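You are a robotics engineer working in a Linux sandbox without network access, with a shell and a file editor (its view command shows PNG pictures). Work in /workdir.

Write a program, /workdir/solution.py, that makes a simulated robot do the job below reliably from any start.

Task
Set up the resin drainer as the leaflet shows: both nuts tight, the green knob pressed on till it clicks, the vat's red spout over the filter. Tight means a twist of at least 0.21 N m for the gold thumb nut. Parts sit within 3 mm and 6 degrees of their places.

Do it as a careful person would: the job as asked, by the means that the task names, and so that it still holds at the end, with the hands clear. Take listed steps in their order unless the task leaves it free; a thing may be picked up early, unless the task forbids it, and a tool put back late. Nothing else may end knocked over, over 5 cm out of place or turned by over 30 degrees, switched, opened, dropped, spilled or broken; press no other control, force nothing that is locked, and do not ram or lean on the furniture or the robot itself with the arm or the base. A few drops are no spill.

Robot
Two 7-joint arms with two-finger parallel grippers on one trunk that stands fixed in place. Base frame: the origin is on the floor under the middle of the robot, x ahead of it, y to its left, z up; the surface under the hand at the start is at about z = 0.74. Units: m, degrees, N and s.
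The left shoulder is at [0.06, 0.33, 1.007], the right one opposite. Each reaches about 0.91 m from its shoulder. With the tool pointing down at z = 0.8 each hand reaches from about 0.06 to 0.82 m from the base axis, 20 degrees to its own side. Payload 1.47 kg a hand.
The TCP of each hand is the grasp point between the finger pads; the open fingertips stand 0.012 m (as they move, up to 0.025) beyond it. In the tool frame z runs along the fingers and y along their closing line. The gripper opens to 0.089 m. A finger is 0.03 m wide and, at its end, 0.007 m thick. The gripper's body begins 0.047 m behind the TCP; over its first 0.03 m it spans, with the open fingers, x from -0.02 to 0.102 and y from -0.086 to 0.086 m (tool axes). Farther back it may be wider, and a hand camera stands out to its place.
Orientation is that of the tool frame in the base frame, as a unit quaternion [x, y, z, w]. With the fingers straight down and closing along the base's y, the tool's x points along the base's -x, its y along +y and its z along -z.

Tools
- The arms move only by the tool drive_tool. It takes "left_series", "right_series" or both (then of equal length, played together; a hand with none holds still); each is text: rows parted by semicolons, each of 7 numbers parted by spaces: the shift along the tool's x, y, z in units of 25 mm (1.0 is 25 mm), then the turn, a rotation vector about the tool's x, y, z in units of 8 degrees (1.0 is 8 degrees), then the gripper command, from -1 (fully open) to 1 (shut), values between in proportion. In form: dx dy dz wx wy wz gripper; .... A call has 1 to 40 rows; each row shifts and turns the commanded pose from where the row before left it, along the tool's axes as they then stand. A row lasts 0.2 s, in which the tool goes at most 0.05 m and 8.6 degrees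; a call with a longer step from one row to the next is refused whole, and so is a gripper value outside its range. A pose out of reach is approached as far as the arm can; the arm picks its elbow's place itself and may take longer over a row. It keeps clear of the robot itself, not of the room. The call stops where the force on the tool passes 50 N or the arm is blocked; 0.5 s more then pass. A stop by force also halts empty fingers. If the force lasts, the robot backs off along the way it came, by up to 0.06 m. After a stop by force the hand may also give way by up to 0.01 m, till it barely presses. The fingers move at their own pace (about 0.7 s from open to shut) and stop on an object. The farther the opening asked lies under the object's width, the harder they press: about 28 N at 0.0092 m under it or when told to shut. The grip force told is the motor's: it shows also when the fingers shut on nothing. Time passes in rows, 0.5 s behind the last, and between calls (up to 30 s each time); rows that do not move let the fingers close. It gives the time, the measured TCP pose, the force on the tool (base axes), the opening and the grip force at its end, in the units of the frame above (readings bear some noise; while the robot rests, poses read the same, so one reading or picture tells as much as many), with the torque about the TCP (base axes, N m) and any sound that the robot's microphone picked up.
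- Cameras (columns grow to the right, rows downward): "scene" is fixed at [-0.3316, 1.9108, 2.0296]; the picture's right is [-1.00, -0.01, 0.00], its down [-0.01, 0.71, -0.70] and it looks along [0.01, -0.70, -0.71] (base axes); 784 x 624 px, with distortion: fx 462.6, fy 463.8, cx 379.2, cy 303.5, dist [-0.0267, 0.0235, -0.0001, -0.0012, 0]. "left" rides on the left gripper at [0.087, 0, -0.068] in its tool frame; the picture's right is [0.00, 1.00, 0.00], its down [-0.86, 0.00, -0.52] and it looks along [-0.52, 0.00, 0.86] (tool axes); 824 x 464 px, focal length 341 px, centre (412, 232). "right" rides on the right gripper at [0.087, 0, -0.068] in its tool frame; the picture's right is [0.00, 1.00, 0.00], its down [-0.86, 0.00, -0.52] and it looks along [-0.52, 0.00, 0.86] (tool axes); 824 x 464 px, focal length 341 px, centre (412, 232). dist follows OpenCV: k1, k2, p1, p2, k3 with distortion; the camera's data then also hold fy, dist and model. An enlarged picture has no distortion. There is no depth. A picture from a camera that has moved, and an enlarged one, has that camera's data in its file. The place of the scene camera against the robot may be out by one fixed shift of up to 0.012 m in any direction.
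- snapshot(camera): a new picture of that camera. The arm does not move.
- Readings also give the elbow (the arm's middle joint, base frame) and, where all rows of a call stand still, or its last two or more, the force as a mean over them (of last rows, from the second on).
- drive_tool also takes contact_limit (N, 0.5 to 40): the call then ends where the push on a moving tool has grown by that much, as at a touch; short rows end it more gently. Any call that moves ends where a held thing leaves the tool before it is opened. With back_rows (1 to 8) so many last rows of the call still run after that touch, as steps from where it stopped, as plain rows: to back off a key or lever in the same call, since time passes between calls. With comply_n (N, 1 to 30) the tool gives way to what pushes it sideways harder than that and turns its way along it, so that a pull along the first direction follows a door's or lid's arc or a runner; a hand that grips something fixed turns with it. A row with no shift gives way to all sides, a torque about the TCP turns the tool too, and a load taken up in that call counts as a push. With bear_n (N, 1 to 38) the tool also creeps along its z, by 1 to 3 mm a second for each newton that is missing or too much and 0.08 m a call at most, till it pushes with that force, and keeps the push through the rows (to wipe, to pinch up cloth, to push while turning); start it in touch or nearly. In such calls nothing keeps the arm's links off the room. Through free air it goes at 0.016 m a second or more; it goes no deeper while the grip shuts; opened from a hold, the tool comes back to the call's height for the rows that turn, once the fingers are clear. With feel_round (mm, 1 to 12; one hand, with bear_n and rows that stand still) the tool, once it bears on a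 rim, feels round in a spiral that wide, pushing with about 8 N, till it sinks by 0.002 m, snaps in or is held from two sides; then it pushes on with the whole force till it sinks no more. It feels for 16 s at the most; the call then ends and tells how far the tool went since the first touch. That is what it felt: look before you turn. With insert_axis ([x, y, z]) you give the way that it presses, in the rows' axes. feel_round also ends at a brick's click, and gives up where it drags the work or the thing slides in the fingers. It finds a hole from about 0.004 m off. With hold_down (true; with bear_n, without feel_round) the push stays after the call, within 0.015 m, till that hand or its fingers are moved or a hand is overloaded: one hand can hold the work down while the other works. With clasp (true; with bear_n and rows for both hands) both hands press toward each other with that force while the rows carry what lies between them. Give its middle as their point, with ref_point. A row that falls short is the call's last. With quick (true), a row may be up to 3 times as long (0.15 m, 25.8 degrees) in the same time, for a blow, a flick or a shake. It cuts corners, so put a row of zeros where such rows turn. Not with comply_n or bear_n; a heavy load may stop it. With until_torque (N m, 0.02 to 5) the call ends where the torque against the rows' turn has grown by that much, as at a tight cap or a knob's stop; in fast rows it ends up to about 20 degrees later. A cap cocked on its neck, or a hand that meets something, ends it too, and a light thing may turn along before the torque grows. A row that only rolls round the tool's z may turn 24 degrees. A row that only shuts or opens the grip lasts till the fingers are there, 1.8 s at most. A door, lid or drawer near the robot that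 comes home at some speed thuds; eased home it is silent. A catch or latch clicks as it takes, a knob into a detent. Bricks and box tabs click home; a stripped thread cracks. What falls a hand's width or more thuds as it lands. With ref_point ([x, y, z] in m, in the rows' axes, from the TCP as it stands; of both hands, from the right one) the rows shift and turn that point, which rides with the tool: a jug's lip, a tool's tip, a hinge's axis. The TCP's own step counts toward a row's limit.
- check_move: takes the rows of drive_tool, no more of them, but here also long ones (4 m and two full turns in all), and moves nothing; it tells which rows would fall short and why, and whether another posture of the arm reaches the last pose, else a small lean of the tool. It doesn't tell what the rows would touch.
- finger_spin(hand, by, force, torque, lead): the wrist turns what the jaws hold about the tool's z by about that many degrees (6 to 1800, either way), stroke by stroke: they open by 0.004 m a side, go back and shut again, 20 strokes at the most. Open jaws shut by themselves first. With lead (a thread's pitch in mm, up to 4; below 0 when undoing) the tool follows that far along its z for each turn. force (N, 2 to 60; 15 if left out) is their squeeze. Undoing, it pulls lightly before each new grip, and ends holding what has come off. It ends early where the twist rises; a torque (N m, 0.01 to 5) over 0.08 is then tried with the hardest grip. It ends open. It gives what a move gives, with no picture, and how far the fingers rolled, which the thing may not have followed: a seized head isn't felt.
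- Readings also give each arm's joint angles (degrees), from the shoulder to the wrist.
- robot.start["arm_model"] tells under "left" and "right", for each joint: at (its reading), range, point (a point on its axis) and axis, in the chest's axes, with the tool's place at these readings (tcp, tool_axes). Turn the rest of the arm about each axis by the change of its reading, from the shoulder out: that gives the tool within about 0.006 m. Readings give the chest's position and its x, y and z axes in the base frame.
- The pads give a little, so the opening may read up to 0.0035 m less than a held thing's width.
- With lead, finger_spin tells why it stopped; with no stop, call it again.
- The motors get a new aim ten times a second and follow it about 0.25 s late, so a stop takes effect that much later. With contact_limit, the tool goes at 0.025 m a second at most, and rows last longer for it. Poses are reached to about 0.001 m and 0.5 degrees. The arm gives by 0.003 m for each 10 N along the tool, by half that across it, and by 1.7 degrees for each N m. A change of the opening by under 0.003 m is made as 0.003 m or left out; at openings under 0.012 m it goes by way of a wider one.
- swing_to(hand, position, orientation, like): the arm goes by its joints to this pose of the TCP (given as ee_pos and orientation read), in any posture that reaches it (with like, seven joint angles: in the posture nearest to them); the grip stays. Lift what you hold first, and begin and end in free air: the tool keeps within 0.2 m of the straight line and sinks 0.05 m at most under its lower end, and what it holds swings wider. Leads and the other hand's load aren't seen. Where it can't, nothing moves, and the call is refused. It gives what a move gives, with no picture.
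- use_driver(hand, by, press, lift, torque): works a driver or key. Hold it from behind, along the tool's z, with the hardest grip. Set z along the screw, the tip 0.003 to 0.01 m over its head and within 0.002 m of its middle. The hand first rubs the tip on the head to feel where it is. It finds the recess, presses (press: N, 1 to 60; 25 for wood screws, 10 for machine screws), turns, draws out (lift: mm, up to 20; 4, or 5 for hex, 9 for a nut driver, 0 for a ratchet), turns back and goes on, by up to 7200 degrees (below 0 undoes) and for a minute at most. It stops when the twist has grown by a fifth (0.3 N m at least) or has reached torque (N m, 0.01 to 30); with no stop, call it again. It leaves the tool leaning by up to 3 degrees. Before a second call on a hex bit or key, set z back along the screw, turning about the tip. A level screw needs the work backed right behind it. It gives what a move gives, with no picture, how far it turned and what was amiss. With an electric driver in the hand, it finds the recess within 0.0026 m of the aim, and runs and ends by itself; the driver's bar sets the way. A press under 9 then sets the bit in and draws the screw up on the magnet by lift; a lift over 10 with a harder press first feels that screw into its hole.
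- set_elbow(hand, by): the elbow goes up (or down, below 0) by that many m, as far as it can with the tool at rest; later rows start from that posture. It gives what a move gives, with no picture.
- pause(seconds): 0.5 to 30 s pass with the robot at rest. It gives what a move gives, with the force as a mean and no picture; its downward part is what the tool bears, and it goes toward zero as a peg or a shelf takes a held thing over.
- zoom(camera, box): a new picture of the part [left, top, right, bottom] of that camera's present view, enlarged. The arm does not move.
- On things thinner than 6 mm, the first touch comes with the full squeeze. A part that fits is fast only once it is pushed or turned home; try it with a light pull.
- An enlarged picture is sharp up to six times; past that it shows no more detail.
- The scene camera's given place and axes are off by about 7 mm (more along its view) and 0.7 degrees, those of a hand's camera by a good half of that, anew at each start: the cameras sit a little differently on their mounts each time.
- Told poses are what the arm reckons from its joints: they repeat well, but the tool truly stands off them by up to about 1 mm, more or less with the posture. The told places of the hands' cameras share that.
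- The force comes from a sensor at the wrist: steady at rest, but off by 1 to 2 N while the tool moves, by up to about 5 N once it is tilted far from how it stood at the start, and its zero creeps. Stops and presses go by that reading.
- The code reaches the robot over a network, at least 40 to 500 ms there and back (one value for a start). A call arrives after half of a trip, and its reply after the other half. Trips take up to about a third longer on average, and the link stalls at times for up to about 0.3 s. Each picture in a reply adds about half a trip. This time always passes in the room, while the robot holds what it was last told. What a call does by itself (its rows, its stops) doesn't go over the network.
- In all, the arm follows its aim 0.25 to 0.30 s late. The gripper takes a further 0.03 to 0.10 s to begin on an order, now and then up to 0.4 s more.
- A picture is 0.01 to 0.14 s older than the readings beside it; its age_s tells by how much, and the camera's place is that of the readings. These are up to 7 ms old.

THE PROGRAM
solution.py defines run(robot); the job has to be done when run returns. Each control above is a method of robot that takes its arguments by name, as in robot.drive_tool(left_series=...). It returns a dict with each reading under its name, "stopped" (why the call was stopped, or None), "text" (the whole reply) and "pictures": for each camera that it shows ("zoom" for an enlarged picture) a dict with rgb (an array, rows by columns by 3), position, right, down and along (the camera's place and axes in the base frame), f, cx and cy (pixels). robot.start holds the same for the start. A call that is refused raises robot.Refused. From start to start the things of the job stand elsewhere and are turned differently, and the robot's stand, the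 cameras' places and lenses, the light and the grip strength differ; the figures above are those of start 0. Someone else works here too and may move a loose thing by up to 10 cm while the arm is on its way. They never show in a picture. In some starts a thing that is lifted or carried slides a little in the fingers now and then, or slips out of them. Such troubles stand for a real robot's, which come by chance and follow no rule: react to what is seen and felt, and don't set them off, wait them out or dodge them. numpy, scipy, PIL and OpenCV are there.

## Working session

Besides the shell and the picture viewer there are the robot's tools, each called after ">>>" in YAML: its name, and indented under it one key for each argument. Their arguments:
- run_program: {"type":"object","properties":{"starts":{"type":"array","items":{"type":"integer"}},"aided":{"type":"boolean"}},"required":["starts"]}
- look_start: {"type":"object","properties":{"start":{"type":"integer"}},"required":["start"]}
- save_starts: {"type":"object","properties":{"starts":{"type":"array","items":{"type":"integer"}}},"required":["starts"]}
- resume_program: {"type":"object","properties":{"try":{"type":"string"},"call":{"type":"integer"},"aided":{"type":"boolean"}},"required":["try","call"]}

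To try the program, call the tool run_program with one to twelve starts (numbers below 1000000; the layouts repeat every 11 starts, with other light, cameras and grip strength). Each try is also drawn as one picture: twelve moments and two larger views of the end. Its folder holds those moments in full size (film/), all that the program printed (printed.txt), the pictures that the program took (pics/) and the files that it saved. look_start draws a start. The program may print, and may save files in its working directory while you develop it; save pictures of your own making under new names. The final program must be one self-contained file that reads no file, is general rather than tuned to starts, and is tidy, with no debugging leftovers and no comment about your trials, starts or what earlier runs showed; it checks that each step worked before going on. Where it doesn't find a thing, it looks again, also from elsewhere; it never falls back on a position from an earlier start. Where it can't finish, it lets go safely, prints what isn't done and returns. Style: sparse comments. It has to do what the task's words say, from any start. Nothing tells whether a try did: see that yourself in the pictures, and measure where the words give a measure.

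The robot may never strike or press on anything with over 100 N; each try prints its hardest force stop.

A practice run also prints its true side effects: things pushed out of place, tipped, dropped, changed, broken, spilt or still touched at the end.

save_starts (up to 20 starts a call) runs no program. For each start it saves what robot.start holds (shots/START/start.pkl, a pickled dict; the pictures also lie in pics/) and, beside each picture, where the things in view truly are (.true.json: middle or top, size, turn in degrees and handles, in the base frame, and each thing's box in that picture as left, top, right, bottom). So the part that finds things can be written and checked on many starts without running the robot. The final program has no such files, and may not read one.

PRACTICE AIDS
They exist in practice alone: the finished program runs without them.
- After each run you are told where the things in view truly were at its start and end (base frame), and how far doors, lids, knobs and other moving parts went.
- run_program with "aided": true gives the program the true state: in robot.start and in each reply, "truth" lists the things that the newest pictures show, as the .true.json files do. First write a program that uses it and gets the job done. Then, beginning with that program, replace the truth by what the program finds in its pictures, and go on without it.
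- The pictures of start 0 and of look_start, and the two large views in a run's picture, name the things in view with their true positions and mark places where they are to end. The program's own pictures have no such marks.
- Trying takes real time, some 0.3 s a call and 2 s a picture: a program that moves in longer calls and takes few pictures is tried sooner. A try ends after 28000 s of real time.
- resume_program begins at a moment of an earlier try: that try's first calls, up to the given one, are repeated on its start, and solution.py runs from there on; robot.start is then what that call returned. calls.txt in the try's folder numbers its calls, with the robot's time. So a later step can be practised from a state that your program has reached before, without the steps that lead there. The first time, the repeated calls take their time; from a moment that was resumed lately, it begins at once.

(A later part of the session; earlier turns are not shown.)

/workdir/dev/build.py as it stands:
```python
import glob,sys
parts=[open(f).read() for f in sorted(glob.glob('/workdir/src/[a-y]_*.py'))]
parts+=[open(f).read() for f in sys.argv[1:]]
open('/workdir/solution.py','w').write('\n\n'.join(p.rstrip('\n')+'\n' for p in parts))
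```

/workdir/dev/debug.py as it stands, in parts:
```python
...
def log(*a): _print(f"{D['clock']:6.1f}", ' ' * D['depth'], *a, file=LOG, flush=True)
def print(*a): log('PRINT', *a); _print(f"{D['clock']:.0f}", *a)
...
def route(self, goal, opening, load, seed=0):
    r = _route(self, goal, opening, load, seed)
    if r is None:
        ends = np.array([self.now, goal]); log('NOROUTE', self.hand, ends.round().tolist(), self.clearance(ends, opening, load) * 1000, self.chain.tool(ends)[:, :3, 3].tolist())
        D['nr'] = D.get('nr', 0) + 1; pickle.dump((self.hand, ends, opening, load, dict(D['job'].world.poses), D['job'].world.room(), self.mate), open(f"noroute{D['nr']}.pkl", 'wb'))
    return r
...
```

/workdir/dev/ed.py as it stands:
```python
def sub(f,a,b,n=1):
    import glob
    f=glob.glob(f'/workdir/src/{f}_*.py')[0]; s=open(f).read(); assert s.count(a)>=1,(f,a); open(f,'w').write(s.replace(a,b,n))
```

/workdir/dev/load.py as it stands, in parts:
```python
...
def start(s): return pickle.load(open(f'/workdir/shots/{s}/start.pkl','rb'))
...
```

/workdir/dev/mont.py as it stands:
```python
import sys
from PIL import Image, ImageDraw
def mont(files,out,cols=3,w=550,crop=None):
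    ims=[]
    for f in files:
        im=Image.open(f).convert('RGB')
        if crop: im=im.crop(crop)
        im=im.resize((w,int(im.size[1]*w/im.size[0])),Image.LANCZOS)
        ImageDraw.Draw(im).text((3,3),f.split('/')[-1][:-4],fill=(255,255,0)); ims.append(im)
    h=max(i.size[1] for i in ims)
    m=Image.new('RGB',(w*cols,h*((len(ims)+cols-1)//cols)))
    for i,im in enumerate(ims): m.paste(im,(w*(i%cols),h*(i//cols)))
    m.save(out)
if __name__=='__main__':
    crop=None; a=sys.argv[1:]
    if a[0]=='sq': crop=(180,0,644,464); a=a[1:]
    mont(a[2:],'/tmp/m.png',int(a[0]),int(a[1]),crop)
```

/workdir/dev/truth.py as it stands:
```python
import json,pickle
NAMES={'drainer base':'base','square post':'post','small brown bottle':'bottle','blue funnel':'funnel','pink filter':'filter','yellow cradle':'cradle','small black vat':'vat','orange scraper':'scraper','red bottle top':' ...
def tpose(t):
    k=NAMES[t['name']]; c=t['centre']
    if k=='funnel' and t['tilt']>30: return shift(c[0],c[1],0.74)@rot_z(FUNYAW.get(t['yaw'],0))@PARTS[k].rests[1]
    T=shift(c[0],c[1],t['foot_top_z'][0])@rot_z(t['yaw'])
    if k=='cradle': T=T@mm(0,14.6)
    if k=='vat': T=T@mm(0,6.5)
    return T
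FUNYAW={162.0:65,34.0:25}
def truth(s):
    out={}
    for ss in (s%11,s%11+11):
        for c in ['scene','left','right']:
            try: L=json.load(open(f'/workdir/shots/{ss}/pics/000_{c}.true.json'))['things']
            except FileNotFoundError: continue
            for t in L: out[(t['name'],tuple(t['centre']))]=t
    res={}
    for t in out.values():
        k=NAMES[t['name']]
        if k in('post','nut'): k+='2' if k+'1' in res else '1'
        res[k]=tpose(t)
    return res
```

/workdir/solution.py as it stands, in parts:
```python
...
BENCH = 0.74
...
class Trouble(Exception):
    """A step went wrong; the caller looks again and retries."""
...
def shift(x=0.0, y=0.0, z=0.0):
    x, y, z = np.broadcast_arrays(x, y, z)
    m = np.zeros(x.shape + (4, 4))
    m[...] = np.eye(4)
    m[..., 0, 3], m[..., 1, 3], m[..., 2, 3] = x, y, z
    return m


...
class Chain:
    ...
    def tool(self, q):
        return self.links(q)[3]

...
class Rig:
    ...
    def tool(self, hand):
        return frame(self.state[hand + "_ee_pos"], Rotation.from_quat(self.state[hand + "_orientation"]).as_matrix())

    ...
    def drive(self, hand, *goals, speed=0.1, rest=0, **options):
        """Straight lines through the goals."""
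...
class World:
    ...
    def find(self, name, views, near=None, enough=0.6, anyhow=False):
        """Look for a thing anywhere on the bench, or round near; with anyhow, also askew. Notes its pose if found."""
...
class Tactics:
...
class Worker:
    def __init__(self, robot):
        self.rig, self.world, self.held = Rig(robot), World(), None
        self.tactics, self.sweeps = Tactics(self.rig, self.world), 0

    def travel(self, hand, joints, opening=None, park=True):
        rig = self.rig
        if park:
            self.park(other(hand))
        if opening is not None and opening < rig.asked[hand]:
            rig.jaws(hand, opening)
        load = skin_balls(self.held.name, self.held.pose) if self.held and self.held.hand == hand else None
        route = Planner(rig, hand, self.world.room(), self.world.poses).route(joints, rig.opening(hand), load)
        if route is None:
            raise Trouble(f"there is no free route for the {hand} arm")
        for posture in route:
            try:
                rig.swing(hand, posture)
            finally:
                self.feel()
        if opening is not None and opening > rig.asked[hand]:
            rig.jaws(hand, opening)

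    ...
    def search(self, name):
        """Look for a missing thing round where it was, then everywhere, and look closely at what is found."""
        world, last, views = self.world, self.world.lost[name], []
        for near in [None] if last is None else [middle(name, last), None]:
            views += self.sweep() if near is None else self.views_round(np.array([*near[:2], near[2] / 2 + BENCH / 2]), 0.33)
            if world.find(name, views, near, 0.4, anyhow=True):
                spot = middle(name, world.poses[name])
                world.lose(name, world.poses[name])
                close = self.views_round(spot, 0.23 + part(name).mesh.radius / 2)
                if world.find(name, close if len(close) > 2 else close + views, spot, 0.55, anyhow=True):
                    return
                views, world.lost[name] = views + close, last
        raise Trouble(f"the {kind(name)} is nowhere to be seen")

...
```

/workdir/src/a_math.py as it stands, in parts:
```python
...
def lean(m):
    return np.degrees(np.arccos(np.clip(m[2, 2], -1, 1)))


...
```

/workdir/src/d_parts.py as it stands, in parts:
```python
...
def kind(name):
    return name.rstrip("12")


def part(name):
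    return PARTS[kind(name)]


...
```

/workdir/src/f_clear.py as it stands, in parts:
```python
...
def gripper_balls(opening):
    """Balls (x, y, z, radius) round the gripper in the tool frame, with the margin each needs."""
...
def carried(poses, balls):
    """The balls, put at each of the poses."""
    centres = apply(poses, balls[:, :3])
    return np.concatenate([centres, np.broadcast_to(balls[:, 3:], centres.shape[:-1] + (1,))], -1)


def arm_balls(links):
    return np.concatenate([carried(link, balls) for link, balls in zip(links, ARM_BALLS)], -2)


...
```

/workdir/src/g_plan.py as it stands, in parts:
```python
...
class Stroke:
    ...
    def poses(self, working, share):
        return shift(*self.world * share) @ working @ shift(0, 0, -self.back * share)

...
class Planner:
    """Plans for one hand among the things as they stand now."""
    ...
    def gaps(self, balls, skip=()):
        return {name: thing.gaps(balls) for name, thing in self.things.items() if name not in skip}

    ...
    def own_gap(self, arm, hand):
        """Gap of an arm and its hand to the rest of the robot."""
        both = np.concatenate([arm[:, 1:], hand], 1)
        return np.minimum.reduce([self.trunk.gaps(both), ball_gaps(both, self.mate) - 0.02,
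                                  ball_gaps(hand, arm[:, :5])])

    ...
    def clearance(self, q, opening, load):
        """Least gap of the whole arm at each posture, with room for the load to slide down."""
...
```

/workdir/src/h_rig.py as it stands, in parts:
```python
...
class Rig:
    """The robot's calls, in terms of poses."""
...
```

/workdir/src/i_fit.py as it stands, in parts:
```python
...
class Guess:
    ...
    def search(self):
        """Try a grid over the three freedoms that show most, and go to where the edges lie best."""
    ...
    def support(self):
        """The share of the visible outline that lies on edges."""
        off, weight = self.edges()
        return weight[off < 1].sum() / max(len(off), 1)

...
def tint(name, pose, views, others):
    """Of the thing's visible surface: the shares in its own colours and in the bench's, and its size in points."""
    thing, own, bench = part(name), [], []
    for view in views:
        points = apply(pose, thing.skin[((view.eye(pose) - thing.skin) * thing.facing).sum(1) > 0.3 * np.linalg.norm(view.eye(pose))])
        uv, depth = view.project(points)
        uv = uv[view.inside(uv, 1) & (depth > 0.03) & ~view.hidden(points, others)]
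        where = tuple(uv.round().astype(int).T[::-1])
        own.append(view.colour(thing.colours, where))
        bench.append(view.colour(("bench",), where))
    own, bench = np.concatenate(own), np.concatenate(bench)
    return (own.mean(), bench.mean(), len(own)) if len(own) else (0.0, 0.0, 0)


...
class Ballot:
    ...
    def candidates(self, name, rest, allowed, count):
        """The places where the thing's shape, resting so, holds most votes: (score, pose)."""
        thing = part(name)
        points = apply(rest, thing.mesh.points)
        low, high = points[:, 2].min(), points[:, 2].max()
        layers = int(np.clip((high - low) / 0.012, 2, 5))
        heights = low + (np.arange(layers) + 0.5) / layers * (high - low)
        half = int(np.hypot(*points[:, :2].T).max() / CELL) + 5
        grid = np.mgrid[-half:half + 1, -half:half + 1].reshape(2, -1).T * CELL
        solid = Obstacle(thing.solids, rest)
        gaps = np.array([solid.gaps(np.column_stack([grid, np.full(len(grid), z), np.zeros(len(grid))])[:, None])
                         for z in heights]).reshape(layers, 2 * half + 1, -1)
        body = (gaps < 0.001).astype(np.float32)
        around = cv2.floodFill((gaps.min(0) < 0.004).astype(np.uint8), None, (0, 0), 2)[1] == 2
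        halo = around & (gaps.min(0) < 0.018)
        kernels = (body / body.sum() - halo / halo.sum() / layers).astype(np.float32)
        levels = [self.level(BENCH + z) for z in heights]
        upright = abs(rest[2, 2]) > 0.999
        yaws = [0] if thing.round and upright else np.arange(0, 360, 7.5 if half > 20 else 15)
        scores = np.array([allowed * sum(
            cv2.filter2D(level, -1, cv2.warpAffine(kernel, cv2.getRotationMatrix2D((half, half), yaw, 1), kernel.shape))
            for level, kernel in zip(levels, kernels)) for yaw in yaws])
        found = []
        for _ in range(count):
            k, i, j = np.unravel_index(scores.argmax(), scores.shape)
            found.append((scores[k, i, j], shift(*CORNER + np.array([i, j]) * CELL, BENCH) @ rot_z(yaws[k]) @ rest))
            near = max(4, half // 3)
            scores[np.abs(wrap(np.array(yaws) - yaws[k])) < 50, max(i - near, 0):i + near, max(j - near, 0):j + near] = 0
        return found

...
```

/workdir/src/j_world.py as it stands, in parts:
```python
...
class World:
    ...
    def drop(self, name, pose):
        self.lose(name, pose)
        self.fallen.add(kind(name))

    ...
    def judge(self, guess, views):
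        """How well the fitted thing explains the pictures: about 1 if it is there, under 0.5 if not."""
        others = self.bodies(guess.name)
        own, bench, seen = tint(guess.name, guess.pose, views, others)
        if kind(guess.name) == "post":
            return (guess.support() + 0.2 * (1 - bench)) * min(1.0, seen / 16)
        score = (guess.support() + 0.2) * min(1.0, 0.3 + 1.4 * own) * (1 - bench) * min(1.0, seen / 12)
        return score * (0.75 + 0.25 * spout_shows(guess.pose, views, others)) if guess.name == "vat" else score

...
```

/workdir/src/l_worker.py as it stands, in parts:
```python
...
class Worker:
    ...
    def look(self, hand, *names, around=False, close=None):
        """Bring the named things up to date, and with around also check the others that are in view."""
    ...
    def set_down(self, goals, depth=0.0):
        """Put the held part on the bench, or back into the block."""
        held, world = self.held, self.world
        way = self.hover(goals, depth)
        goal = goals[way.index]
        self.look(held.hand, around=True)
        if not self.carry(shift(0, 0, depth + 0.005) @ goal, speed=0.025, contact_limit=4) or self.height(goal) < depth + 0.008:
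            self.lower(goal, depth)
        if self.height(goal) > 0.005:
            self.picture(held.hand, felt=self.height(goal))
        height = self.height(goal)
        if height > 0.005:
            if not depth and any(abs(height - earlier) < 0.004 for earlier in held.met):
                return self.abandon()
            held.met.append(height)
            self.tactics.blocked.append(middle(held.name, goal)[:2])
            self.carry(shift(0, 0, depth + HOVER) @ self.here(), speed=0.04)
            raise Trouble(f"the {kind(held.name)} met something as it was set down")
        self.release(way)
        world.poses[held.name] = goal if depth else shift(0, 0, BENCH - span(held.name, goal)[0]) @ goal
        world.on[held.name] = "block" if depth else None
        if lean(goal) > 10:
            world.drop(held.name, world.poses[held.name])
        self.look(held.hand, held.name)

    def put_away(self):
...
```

```bash
cd /workdir && python3 dev/mont.py 2 824 runs/026_start27/v01[789]*jpg runs/026_start27/v02[0-2]*jpg; python3 dev/lg.py 026_27 | head -60
```

```text
 22.0 > fetch cap l g14(-45) 9.0+1.1=10.1 ['post2'] to [0.6 0.12]
 22.0 > fetch post2 l g4(-30) 1.3+0.5=3.3 to [ 0.41 -0.36]
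 58.5 PRINT DROP post2 [ 412. -359. 780.]
 66.5 PRINT the post has slipped out of the fingers; trying again
 66.5 > search ==== post2
 78.7 < find post2 0.86 [ 0.41 -0.36 0.83] on None [0.41 0 0.86 0.38 0.33] T[-1. -1. 0.5] yaw 1.8 [3s]
 91.2 < find post2 0.00 [3s]
 103.5 NOROUTE right [[-0.0 -46.0 -9.0 121.0 -6.0 104.0 50.0] [-100.0 -70.0 48.0 106.0 42.0 132.0 136.0]] [37.8 40. ] [[0.27025929407382043 -0.3999791766028041 1.16030602
 103.5 PRINT there is no free route for the right arm
 117.8 < find post2 0.73 [0.95 0.68 0.83] on None [0.34 1.11 0.73 0.56 0.3] T[263.6 226.2 -5.5] yaw 7.9 [7s]
 128.6 < find post2 0.60 [1.02 0.68 0.83] on None ASKEW [0 0 0 0.38 0.68] T[337.7 228. -6.3] tilt 160.2/0 yaw 16.0 [2s]
 128.6 > fetch cap l g14(-45) 4.4+1.2=5.6 to [0.6 0.12]
 155.8 < lower height 0.2 off [ 0.1 -0.3]
 159.1 < confirm cap seat d[ 0.3 -0.5 1.1] 1.3deg
 159.1 > fetch scraper l g0(0) 0.6+0.2=0.9 to [0.61 0.17]
 173.2 PRINT DROP scraper [601. 263. 814.]
 180.3 PRINT the scraper has slipped out of the fingers; trying again
 180.3 > search ==== scraper
 187.9 < find scraper 0.96 [0.6 0.26 0.81] on block [0.4 0.96 0 0 0.5] T[-1. -3. -0.1] tilt 1.0/4 yaw 0.2
 195.8 < find scraper 1.08 [0.6 0.26 0.81] on block [0.3 1.08 0 0 0] T[-0.3 0. -0.2] tilt 3.9/4 yaw 0.3
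 195.8 > fetch scraper l g0(0) 0.9+0.2=1.0 to [0.61 0.17]
 221.9 < lower height 0.5 off [-0.5 -0.3]
 225.1 < confirm scraper seat d[ 0.9 -0.5 1.2] 179.9deg
 225.1 > fetch bottle l g0(0) 0.2+0.3=0.6 to [0.61 0.05]
 244.6 PRINT the bottle has slipped out of the fingers; trying again
 244.6 > search ==== bottle
 257.1 < find bottle 1.03 [0.52 0.05 0.79] on None [0.41 1.03 0.39 1.04] T[-0.6 0.3 0. ] [2s]
 274.0 < find bottle 1.01 [0.52 0.05 0.79] on None [0.23 1.01 0.37 1.06] T[-0.7 -0.4 0. ] [3s]
 274.0 > fetch bottle r g0(0) 0.3+0.3=0.7 to [0.61 0.05]
 293.3 PRINT the bottle has slipped out of the fingers; trying again
 293.3 > search ==== bottle
 308.1 < find bottle 0.99 [0.52 0.04 0.79] on None [0.36 0.99 0.36 1.02] T[-1.1 0. 0. ] [2s]
 326.0 < find bottle 1.04 [0.52 0.04 0.79] on None [0.25 1.04 0.39 1.04] T[-0.6 -0.1 0. ] [3s]
 326.0 > fetch bottle r g2(-15) 0.9+0.3=1.2 to [0.61 0.05]
 352.2 < lower height 0.4 off [0. 0.6]
 355.8 < confirm bottle seat d[-0. 0. 0.] 0.5deg
 355.8 > fetch spindle l g0(0) 0.5+0.5=0.9 to [ 0.61 -0.05]
 385.4 < lower height -0.5 off [0.2 0. ]
 388.9 < confirm spindle seat d[ 0.4 0.3 -0.4] 135.0deg
 388.9 > fetch funnel l g2(-15) 1.0+0.3=1.3 to [0.61 0.05]
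 412.6 < lower height -0.1 off [ 0.6 -0.9]
 416.0 < confirm funnel seat d[-0.2 -0.3 -0.7] 120.0deg
 416.0 > fetch roll l g2(-15) 0.8+0.4=1.2 to [ 0.61 -0.05]
 430.9 PRINT DROP roll [590. 538. 903.]
 432.1 #289 drive l 1 p [589. 537. 999.4] F [0.3 0.0 0.0] w 84.5 0.0 HEARD thud
 437.8 held v110 roll [-77 0] d[ 2.1 -0.6 0.4] 2.1deg T[ 27.8 -585.6 165.4] tilt 2.1/0
 437.8 refit v110 spindle None [] 356 tint 0.00 0.00 0 d[0. 0. 0.] 0.0deg T[-0. 0.8 -0.5] tilt 0.3/0
 442.0 held v112 roll [-89 0] d[-1.7 0.6 -0.3] 1.9deg T[ 23.8 -584.6 163.8] tilt 1.9/0
 446.7 held v114 roll [-77 0] d[ 1.6 -0.7 0.3] 2.3deg T[ 27. -586.5 163.9] tilt 2.3/0
 446.7 refit v114 spindle None [] 277 tint 0.00 0.00 0 d[0. 0. 0.] 0.0deg T[-0.2 0.6 -0.5] tilt 0.3/0
 466.5 < lower height -18.5 off [ 0. -0.7]
 470.0 refit v117 roll False [0.32] 277 tint 0.02 0.62 8 d[0. 0. 0.] 0.0deg T[ 25.1 -586.1 30. ] tilt 0.3/0
 470.0 PRINT the roll is not seen to sit right; trying again
 470.0 > search ==== roll
 487.9 < find roll 0.00
 514.8 < find roll 1.15 [0.59 0.54 0.8 ] on None [0.23 1.15 0.47 0.47] T[1.6 2.2 0. ] [4s]
 525.6 < find roll 1.16 [0.59 0.54 0.8 ] on None [0.15 1.16 0.37 1.17] T[-0.7 -0.1 0. ] [2s]
 525.6 > fetch roll l g1(15) 1.2+0.5=1.6 to [ 0.61 -0.05]
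 561.9 < lower height -0.9 off [ 0.6 -1.4]
 561.9 held v139 roll [56 136] SLID d[ 8.4 0.2 -3.7] 3.6deg T[-4.7 8.2 0.5] tilt 3.4/0
```

View /tmp/m.png

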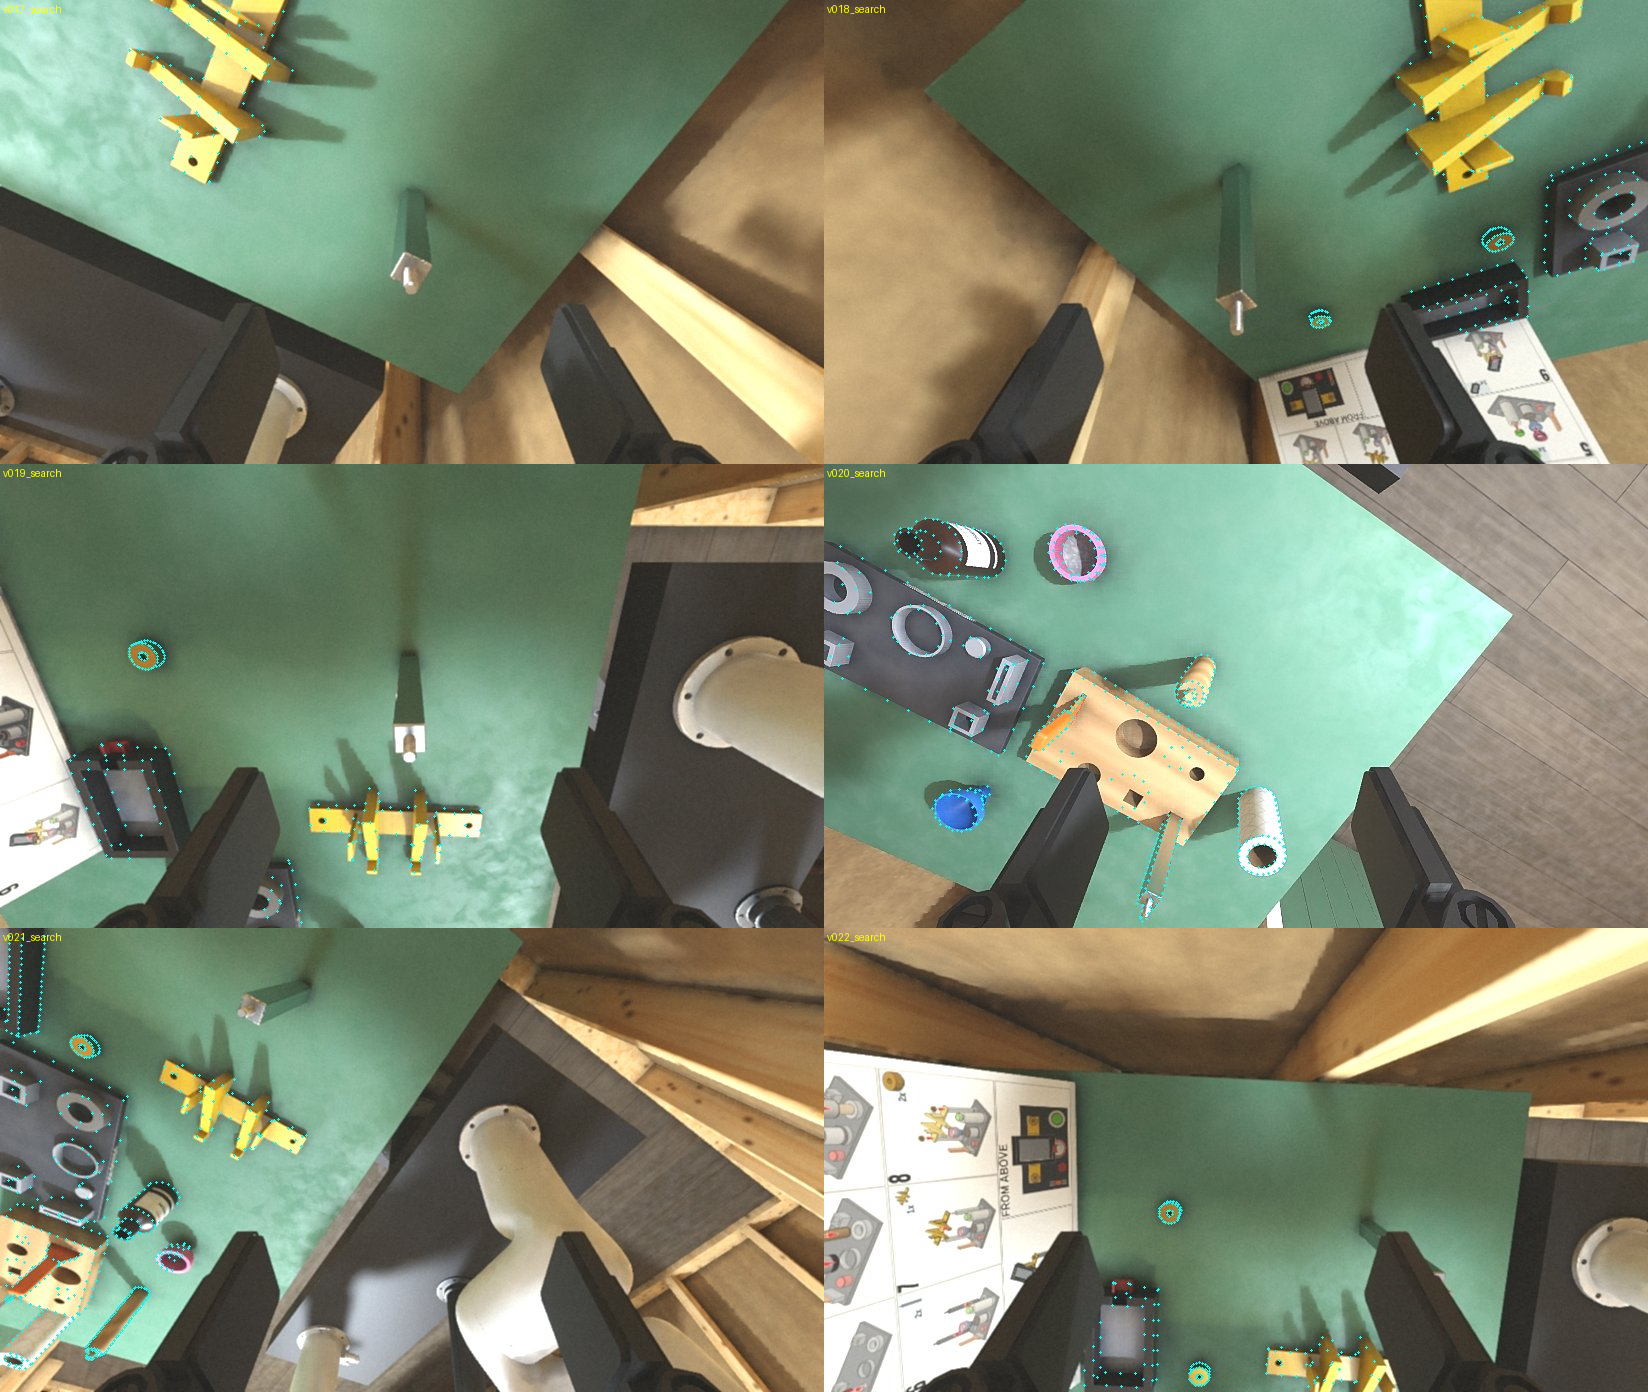

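```bash
cd /workdir && cp -r src bak/src_1300 && cat > /tmp/e6.py <<'EOF'
exec(open('/workdir/dev/ed.py').read())
sub('i', """        low, high = points[:, 2].min(), points[:, 2].max()
        layers""", """        low, high, upright = points[:, 2].min(), points[:, 2].max(), abs(rest[2, 2]) > 0.999
        if kind(name) == "post" and upright:
            low = 0.84 * high  # below that its sides mirror the bench
        layers""")
sub('i', """        upright = abs(rest[2, 2]) > 0.999
        yaws""", """        yaws""")
sub('j', """            return (guess.support() + 0.2 * (1 - bench)) * min(1.0, seen / 16)""",
"""            return (guess.support() + 0.2 - bench * (0.2 if lean(guess.pose) > 10 else 0.1)) * min(1.0, seen / 16)""")
sub('l', """        if lean(goal) > 10:
            world.drop(held.name, world.poses[held.name])
        self.look(held.hand, held.name)""", """        if lean(goal) > 10:
            world.drop(held.name, world.poses[held.name])
        else:
            self.look(held.hand, held.name)""")
sub('i', """    thing, own, bench = part(name), [], []
""", """    thing, own, bench = part(name), [[]], [[]]
""")
EOF
python3 /tmp/e6.py; export OMP_NUM_THREADS=1; (python3 dev/t_find.py 026_27 post -n6 -v > /tmp/a.txt 2>&1 & python3 dev/t_find.py 026_34 post -n12 -v > /tmp/b.txt 2>&1; wait); cat /tmp/a.txt /tmp/b.txt
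```

```text
    026_27 post2 v14+3 0.95   [0.41, 0, 0.95, 0.36, 0] [-1.  -0.9  0.5] tilt 0/0 3s
    026_27 post2 v17+3 0.97   [0.36, 0, 0.97, 0.39, 0] [-1.  -0.7  0.5] tilt 0/0 3s
    026_27 post2 v20+7 0.86   [0.38, 1.12, 0.86, 0.53, 0.44] [-1.3 -0.7  0.5] tilt 0/0 5s
BAD 026_27 post2 v27+3 0.36   [0, 0, 0.36, 0.38, 0] [ 407.6 1025.     0.5] tilt 0/0 3s
026_27 4 cases
    026_34 post2 v110+3 1.03   [0.01, 0.57, 1.03, 0.35, 0.34] [-0.5  0.8  0.5] tilt 0/0 3s
    026_34 post2 v113+3 1.02   [0, 1.02, 1.02, 1.01, 0.99] [-0.2  0.9  0.5] tilt 0/0 3s
BAD 026_34 post2 v116+7 0.67 block  [0.45, 1.03, 0.43, 0.66, 0.58] [ 227.8 -119.7    6.5] tilt 2/0 5s
BAD 026_34 post2 v123+3 0.74  ASKEW [0.42, 1.19, 0.45, 0.82, 0.82] [ 461.3 -696.9    3.1] tilt 150/0 4s
BAD 026_34 post2 v125+4 0.49 block  [0.14, 0.49, 0.42, 0.48, 0.48] [ 168.6 -243.4    6.4] tilt 2/0 3s
    026_34 post2 v129+3 1.03   [0, 1.03, 1.03, 0.82, 0.82] [-0.2  0.7  0.5] tilt 0/0 3s
    026_34 post2 v132+7 0.89   [0.18, 1.03, 0.89, 0.75, 0.75] [-0.3  1.1  0.5] tilt 0/0 4s
BAD 026_34 post2 v138+4 0.50   [0.04, 1.08, 0.5, 0.59, 0.54] [-270.9  364.6    0.5] tilt 0/0 3s
BAD 026_34 post2 v142+3 0.63  ASKEW [0, 0, 0.61, 0.75, 0.71] [-271.3  358.8   -0.8] tilt 4/0 3s
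BAD 026_34 post2 v145+7 0.78   [0.49, 1.11, 0.78, 0.33, 0.32] [ 426.2 -977.6    0.5] tilt 0/0 4s
BAD 026_34 post2 v152+3 0.65   [0, 0, 0.65, 0.18, 0] [ 522.  -128.8    0.5] tilt 0/0 3s
026_34 11 cases
```

```bash
cd /workdir && grep -h NOROUTE runs/02[56]_*/log.txt | cut -c1-330 | awk '{k=$3$4$5$6$7; if (c[k]++<1) print}' | head -20; python3 dev/lg.py 026_34 | grep -n -B8 -m1 "NOROUTE left" | cut -c1-200
```

```text
 335.9   NOROUTE right [[2.0, -46.0, -10.0, 121.0, -7.0, 104.0, 17.0], [-100.0, -70.0, 48.0, 106.0, 42.0, 132.0, 136.0]] [37.58 40.  ] [[0.2699086295234989, -0.39997984787411783, 1.159777936281632], [0.3674197742412583, -0.26920082612329105, 1.0999999999999999]]
 103.5   NOROUTE right [[-0.0, -46.0, -9.0, 121.0, -6.0, 104.0, 50.0], [-100.0, -70.0, 48.0, 106.0, 42.0, 132.0, 136.0]] [37.8 40. ] [[0.27025929407382043, -0.3999791766028041, 1.160306022721605], [0.36741977424125827, -0.269200826123291, 1.1]]
 910.8    NOROUTE left [[-11.0, 70.0, 16.0, 54.0, 108.0, 31.0, -135.0], [58.0, 26.0, -28.0, 107.0, 136.0, 42.0, -137.0]] [-9.69 13.  ] [[0.9065454280685545, 0.30193090554282026, 0.8387768003285736], [0.6139783346189098, -0.11086792878545049, 0.9797035786915187]]
 181.9   NOROUTE right [[0.0, -46.0, -9.0, 121.0, -7.0, 104.0, 50.0], [-100.0, -70.0, 48.0, 106.0, 42.0, 132.0, 136.0]] [37.72 40.  ] [[0.2697250692852192, -0.400072608843499, 1.1599891776280589], [0.36741977424125827, -0.26920082612329094, 1.0999999999999999]]
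 598.6   NOROUTE right [[-1.0, -46.0, -8.0, 121.0, -6.0, 104.0, 49.0], [-97.0, -70.0, 54.0, 95.0, 47.0, 129.0, 115.0]] [37.76 33.84] [[0.2697409884719558, -0.4001493642151484, 1.1600897865271902], [0.4159289555524279, -0.210154385541139, 1.1]]
 113.9   NOROUTE right [[1.0, -46.0, -9.0, 121.0, -7.0, 104.0, 50.0], [-100.0, -70.0, 48.0, 106.0, 42.0, 132.0, 136.0]] [37.58 40.  ] [[0.27060494168043253, -0.40024510107931716, 1.1603242121119068], [0.3674197742412583, -0.269200826123291, 1.1]]
111- 816.5 PRINT the post is nowhere to be seen; trying again
112- 816.5 > search ==== post2
113- 835.0 < find post2 0.46 [0.17 0.41 0.79] on None ASKEW [0.04 1.07 0.25 0.2 0.54] T[-202.4 -28.2 -40.2] tilt 123.2/0 yaw -14.8 [3s]
114- 845.9 < find post2 0.00 [2s]
115- 878.0 < find post2 0.49 [0.9 0.31 0.83] on None [0.49 1.07 0.49 0 0.41] T[283.3 54.8 -5.5] yaw -13.4 [7s]
116- 890.3 < find post2 0.60 [0.9 0.3 0.83] on None [0 0 0.6 0.19 0] T[281.2 42.8 -5.5] yaw -21.8 [2s]
117- 890.3 > fetch filter l g10(-78) 4.3+1.2=5.5 to [ 0.62 -0.11]
118- 900.3 refit v155 post2 False [0.13] 322 tint 0.62 0.30 26 d[0. 0. 0.] 0.0deg T[281.2 42.8 -5.5] yaw -21.8
119: 910.8 NOROUTE left [[-11.0 70.0 16.0 54.0 108.0 31.0 -135.0] [58.0 26.0 -28.0 107.0 136.0 42.0 -137.0]] [-9.69 13. ] [[0.9065454280685545 0.30193090554282026 0.838776800Exception ignored on flushing sys.stdout:
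BrokenPipeError: [Errno 32] Broken pipe
```

```bash
cd /workdir && cat > /tmp/t.py <<'EOF'
exec(open('/workdir/dev/load.py').read())
hand,ends,opening,load,poses,room,mate=pickle.load(open('/workdir/runs/026_start27/noroute1.pkl','rb'))
class R: pass
r=R(); r.start=start(0); rig=Rig(r)
p=Planner(rig,hand,room,poses); p.mate=mate; p.now=ends[0]
q=ends[0]+(ends[1]-ends[0])*np.linspace(0,1,11)[:,None]
links=p.chain.links(q); arm=arm_balls(links); hd=carried(links[3],gripper_balls(opening))
print(p.clearance(q,opening,None)*1000); print(links[3][:,:3,3]); print(links[1][:,2])
for n,g in p.gaps(np.concatenate([arm,hd],1)).items():
    if g.min()<0.05: print(n,g*1000)
print('own',p.own_gap(arm,hd[:,:14])*1000)
for s in range(4):
    t=time.time(); print(p.route(ends[1],opening,None,s),time.time()-t)
print(room[:3])
EOF
OMP_NUM_THREADS=1 python3 /tmp/t.py
```

```text
[ 37.642  37.06   36.883  37.128  23.944 -15.022 -45.46  -56.169 -39.851  -3.872  40.   ]
[[ 0.27  -0.4    1.16 ]
 [ 0.252 -0.386  1.178]
 [ 0.239 -0.367  1.193]
 [ 0.232 -0.344  1.201]
 [ 0.233 -0.321  1.205]
 [ 0.242 -0.298  1.202]
 [ 0.259 -0.278  1.193]
 [ 0.281 -0.264  1.178]
 [ 0.309 -0.257  1.157]
 [ 0.338 -0.259  1.13 ]
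 [ 0.367 -0.269  1.1  ]]
[[-0.963  0.11   0.245  1.248]
 [-0.948  0.04   0.317  1.241]
 [-0.924 -0.035  0.381  1.233]
 [-0.892 -0.116  0.437  1.225]
 [-0.853 -0.2    0.482  1.215]
 [-0.807 -0.286  0.517  1.205]
 [-0.755 -0.374  0.54   1.193]
 [-0.697 -0.46   0.55   1.181]
 [-0.635 -0.545  0.548  1.168]
 [-0.57  -0.626  0.533  1.155]
 [-0.503 -0.702  0.505  1.14 ]]
leaflet [40. 40. 40. 40. 40. 40. 40. 40. 40. 40. 40.]
cradle [40. 40. 40. 40. 40. 40. 40. 40. 40. 40. 40.]
base [40. 40. 40. 40. 40. 40. 40. 40. 40. 40. 40.]
block [40. 40. 40. 40. 40. 40. 40. 40. 40. 40. 40.]
vat [40. 40. 40. 40. 40. 40. 40. 40. 40. 40. 40.]
post1 [40. 40. 40. 40. 40. 40. 40. 40. 40. 40. 40.]
scraper [40. 40. 40. 40. 40. 40. 40. 40. 40. 40. 40.]
funnel [40. 40. 40. 40. 40. 40. 40. 40. 40. 40. 40.]
knob [40. 40. 40. 40. 40. 40. 40. 40. 40. 40. 40.]
cap [40. 40. 40. 40. 40. 40. 40. 40. 40. 40. 40.]
filter [40. 40. 40. 40. 40. 40. 40. 40. 40. 40. 40.]
spindle [40. 40. 40. 40. 40. 40. 40. 40. 40. 40. 40.]
roll [40. 40. 40. 40. 40. 40. 40. 40. 40. 40. 40.]
bottle [40. 40. 40. 40. 40. 40. 40. 40. 40. 40. 40.]
nut1 [40. 40. 40. 40. 40. 40. 40. 40. 40. 40. 40.]
nut2 [40. 40. 40. 40. 40. 40. 40. 40. 40. 40. 40.]
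room [40. 40. 40. 40. 40. 40. 40. 40. 40. 40. 40.]
own [ 17.642  17.06   16.883  17.128   3.944 -35.022 -65.46  -76.169 -59.851 -23.872  21.522]
None 0.8736553192138672
None 0.7582309246063232
None 0.7419157028198242
None 0.9202823638916016
[(array([[1.  , 0.  , 0.  , 0.62],
       [0.  , 1.  , 0.  , 0.  ],
       [0.  , 0.  , 1.  , 0.72],
       [0.  , 0.  , 0.  , 1.  ]]), array([0.42, 0.85, 0.02, 0.  ])), (array([[1.   , 0.   , 0.   , 1.055],
       [0.   , 1.   , 0.   , 0.   ],
       [0.   , 0.   , 1.   , 1.   ],
       [0.   , 0.   , 0.   , 1.   ]]), array([0.05, 1.  , 1.  , 0.  ])), (array([[ 1. ,  0. ,  0. ,  0.6],
       [ 0. ,  1. ,  0. , -0.6],
       [ 0. ,  0. ,  1. ,  1. ],
       [ 0. ,  0. ,  0. ,  1. ]]), array([1.  , 0.05, 1.  , 0.  ]))]
```

```bash
cd /workdir && cat > /tmp/t.py <<'EOF'
import re,glob,numpy as np
Q={'l':[],'r':[]}
for f in glob.glob('/workdir/runs/02[3-6]_*/log.txt'):
    for l in open(f):
        m=re.search(r'swing (\w) .* q (\[.*?\])',l)
        if m: Q[m[1]].append(eval(m[2]))
for h in Q:
    q=np.array(Q[h]); print(h,len(q)); print(np.percentile(q,[0,0.3,1,5,50,95,99,99.7,100],axis=0).round().astype(int).T)
EOF
python3 /tmp/t.py; sed -n 1,87p src/b_kin.py | grep -n "sign" 
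```

```text
l 1672
[[-121 -102 -102  -22   15   56  101  120  129]
 [ -79  -74  -59  -46   17   53   61   67   74]
 [-126  -82  -65  -38    1   37   68   76  124]
 [  33   37   42   55   94  133  147  154  165]
 [-105  -64  -51  -34   -2   27   57   82  124]
 [ -47  -22   -9   25   68  104  122  142  147]
 [-159 -151 -145 -126   -3  123  145  147  158]]
r 1048
[[ -98  -90  -57  -13   11   57   82   83  102]
 [ -68  -46  -46  -46   13   49   56   58   63]
 [ -86  -83  -56  -31   -1   31   61   98  123]
 [  24   38   41   56   98  128  143  150  154]
 [ -72  -57  -44  -22   -2   26   52   61   84]
 [ -29   -6    7   38   78  104  108  126  141]
 [-155 -152 -152 -141   24  115  135  143  145]]
20:        self.sign = np.sign(np.sum(axes, axis=1))
25:        q = np.moveaxis(np.asarray(q, float) * self.sign, -1, 0)
65:                q = np.degrees(q) * self.sign
79:            second = rot_z(q[:, 0] * self.sign[0])
85:            q += np.degrees(np.clip(step[..., 0], -0.3, 0.3)) * self.sign
```

```bash
cd /workdir && cat > /tmp/e7.py <<'EOF'
exec(open('/workdir/dev/ed.py').read())
sub('l', """        if route is None:
            raise Trouble(""", """        if route is None:
            if rig.tool(hand)[2, 3] < BENCH + 0.3:
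                rig.drive(hand, shift(0, 0, 0.06) @ rig.tool(hand), speed=0.05, contact_limit=6)
            raise Trouble(""")
sub('l', """        world, last, views = self.world, self.world.lost[name], []
""", """        world, last, views = self.world, self.world.lost[name], []
        enough = max(0.6, 0.82 - 0.06 * self.vain.get(name, 0))
""")
sub('l', """            if world.find(name, views, near, 0.4, anyhow=True):""", """            if views and world.find(name, views, near, 0.4, anyhow=True):""")
sub('l', """close + views, spot, 0.55, anyhow=True):
                    return
                views, world.lost[name] = views + close, last
""", """close + views, spot, enough, anyhow=True):
                    return
                views, world.lost[name] = views + close, last
        self.vain[name] = self.vain.get(name, 0) + 1
""")
sub('l', """        self.tactics, self.sweeps = Tactics(self.rig, self.world), 0""", """        self.tactics, self.sweeps, self.vain = Tactics(self.rig, self.world), 0, {}""")
EOF
python3 /tmp/e7.py; grep -h "< find" runs/02[56]_*/log.txt | grep -v "^ *[0-9.]* *< find .* 0.00" | awk '$1>25' | awk '{print $4,$5,$NF}' | awk '$2<0.9' | wc -l; python3 dev/build.py dev/debug.py dev/drops.py; python3 -c "import ast;ast.parse(open('solution.py').read())"; cat dev/lg.py
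```

```text
51
import sys,re
# brief view of a log: lg.py FILE [from to] ; -a all lines
a=[x for x in sys.argv[1:] if x[0]!='-']; full='-a' in sys.argv
lo,hi=(float(a[1]),float(a[2])) if len(a)>2 else (0,1e9)
f=a[0] if a[0].endswith('txt') else f'/workdir/runs/{a[0].replace("_","_start")}/log.txt'
for l in open(f):
    l=l.rstrip()
    try: t=float(l[:6])
    except: print(l); continue
    if not lo<=t<=hi: continue
    l=re.sub(r' +',' ',l); l=re.sub(r'STOP stopped in row (\d+) \(\w+ hand\): (the force on the tool changed|the torque).*?(HEARD|$)',r'STOP\1 \3',l); l=l.replace("{'contact_limit': ",'{').replace(' tilt 0.0/0','').replace(', ',' ').replace(' q ',' ')
    if '-m' not in sys.argv: l=re.sub(r' M \[.*?\]','',l)
    if full: print(l[:190]); continue
    show=any(k in l for k in ('PRINT','< lower','< confirm','< tighten','HEARD','> fetch','< wrench','> search','real ','GONE','faint','SLID','felt','FLIP','NOROUTE','< find'))
    m=re.search(r'(refit|held) v\d+ (\w+) (\w+ )?\[([-\d. ]*)\]',l)
    if m:
        s=[float(x) for x in m[4].split()]
        T=re.search(r'T\[(.*?)\]',l); T=max(abs(float(x)) for x in T[1].split()) if T else 0
        if m[1]=='refit' and (m[3]!='True ' or s[0]<0.5): show=True
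        if m[1]=='held':
            d=max(abs(float(x)) for x in re.search(r' d\[(.*?)\]',l)[1].split())
            show=d>1.5
        if T>3.2 and '-t' in sys.argv: show=True
    if '< find' in l and t<40 and '-f' not in sys.argv: show=False
    if show: print(l[:170])
```

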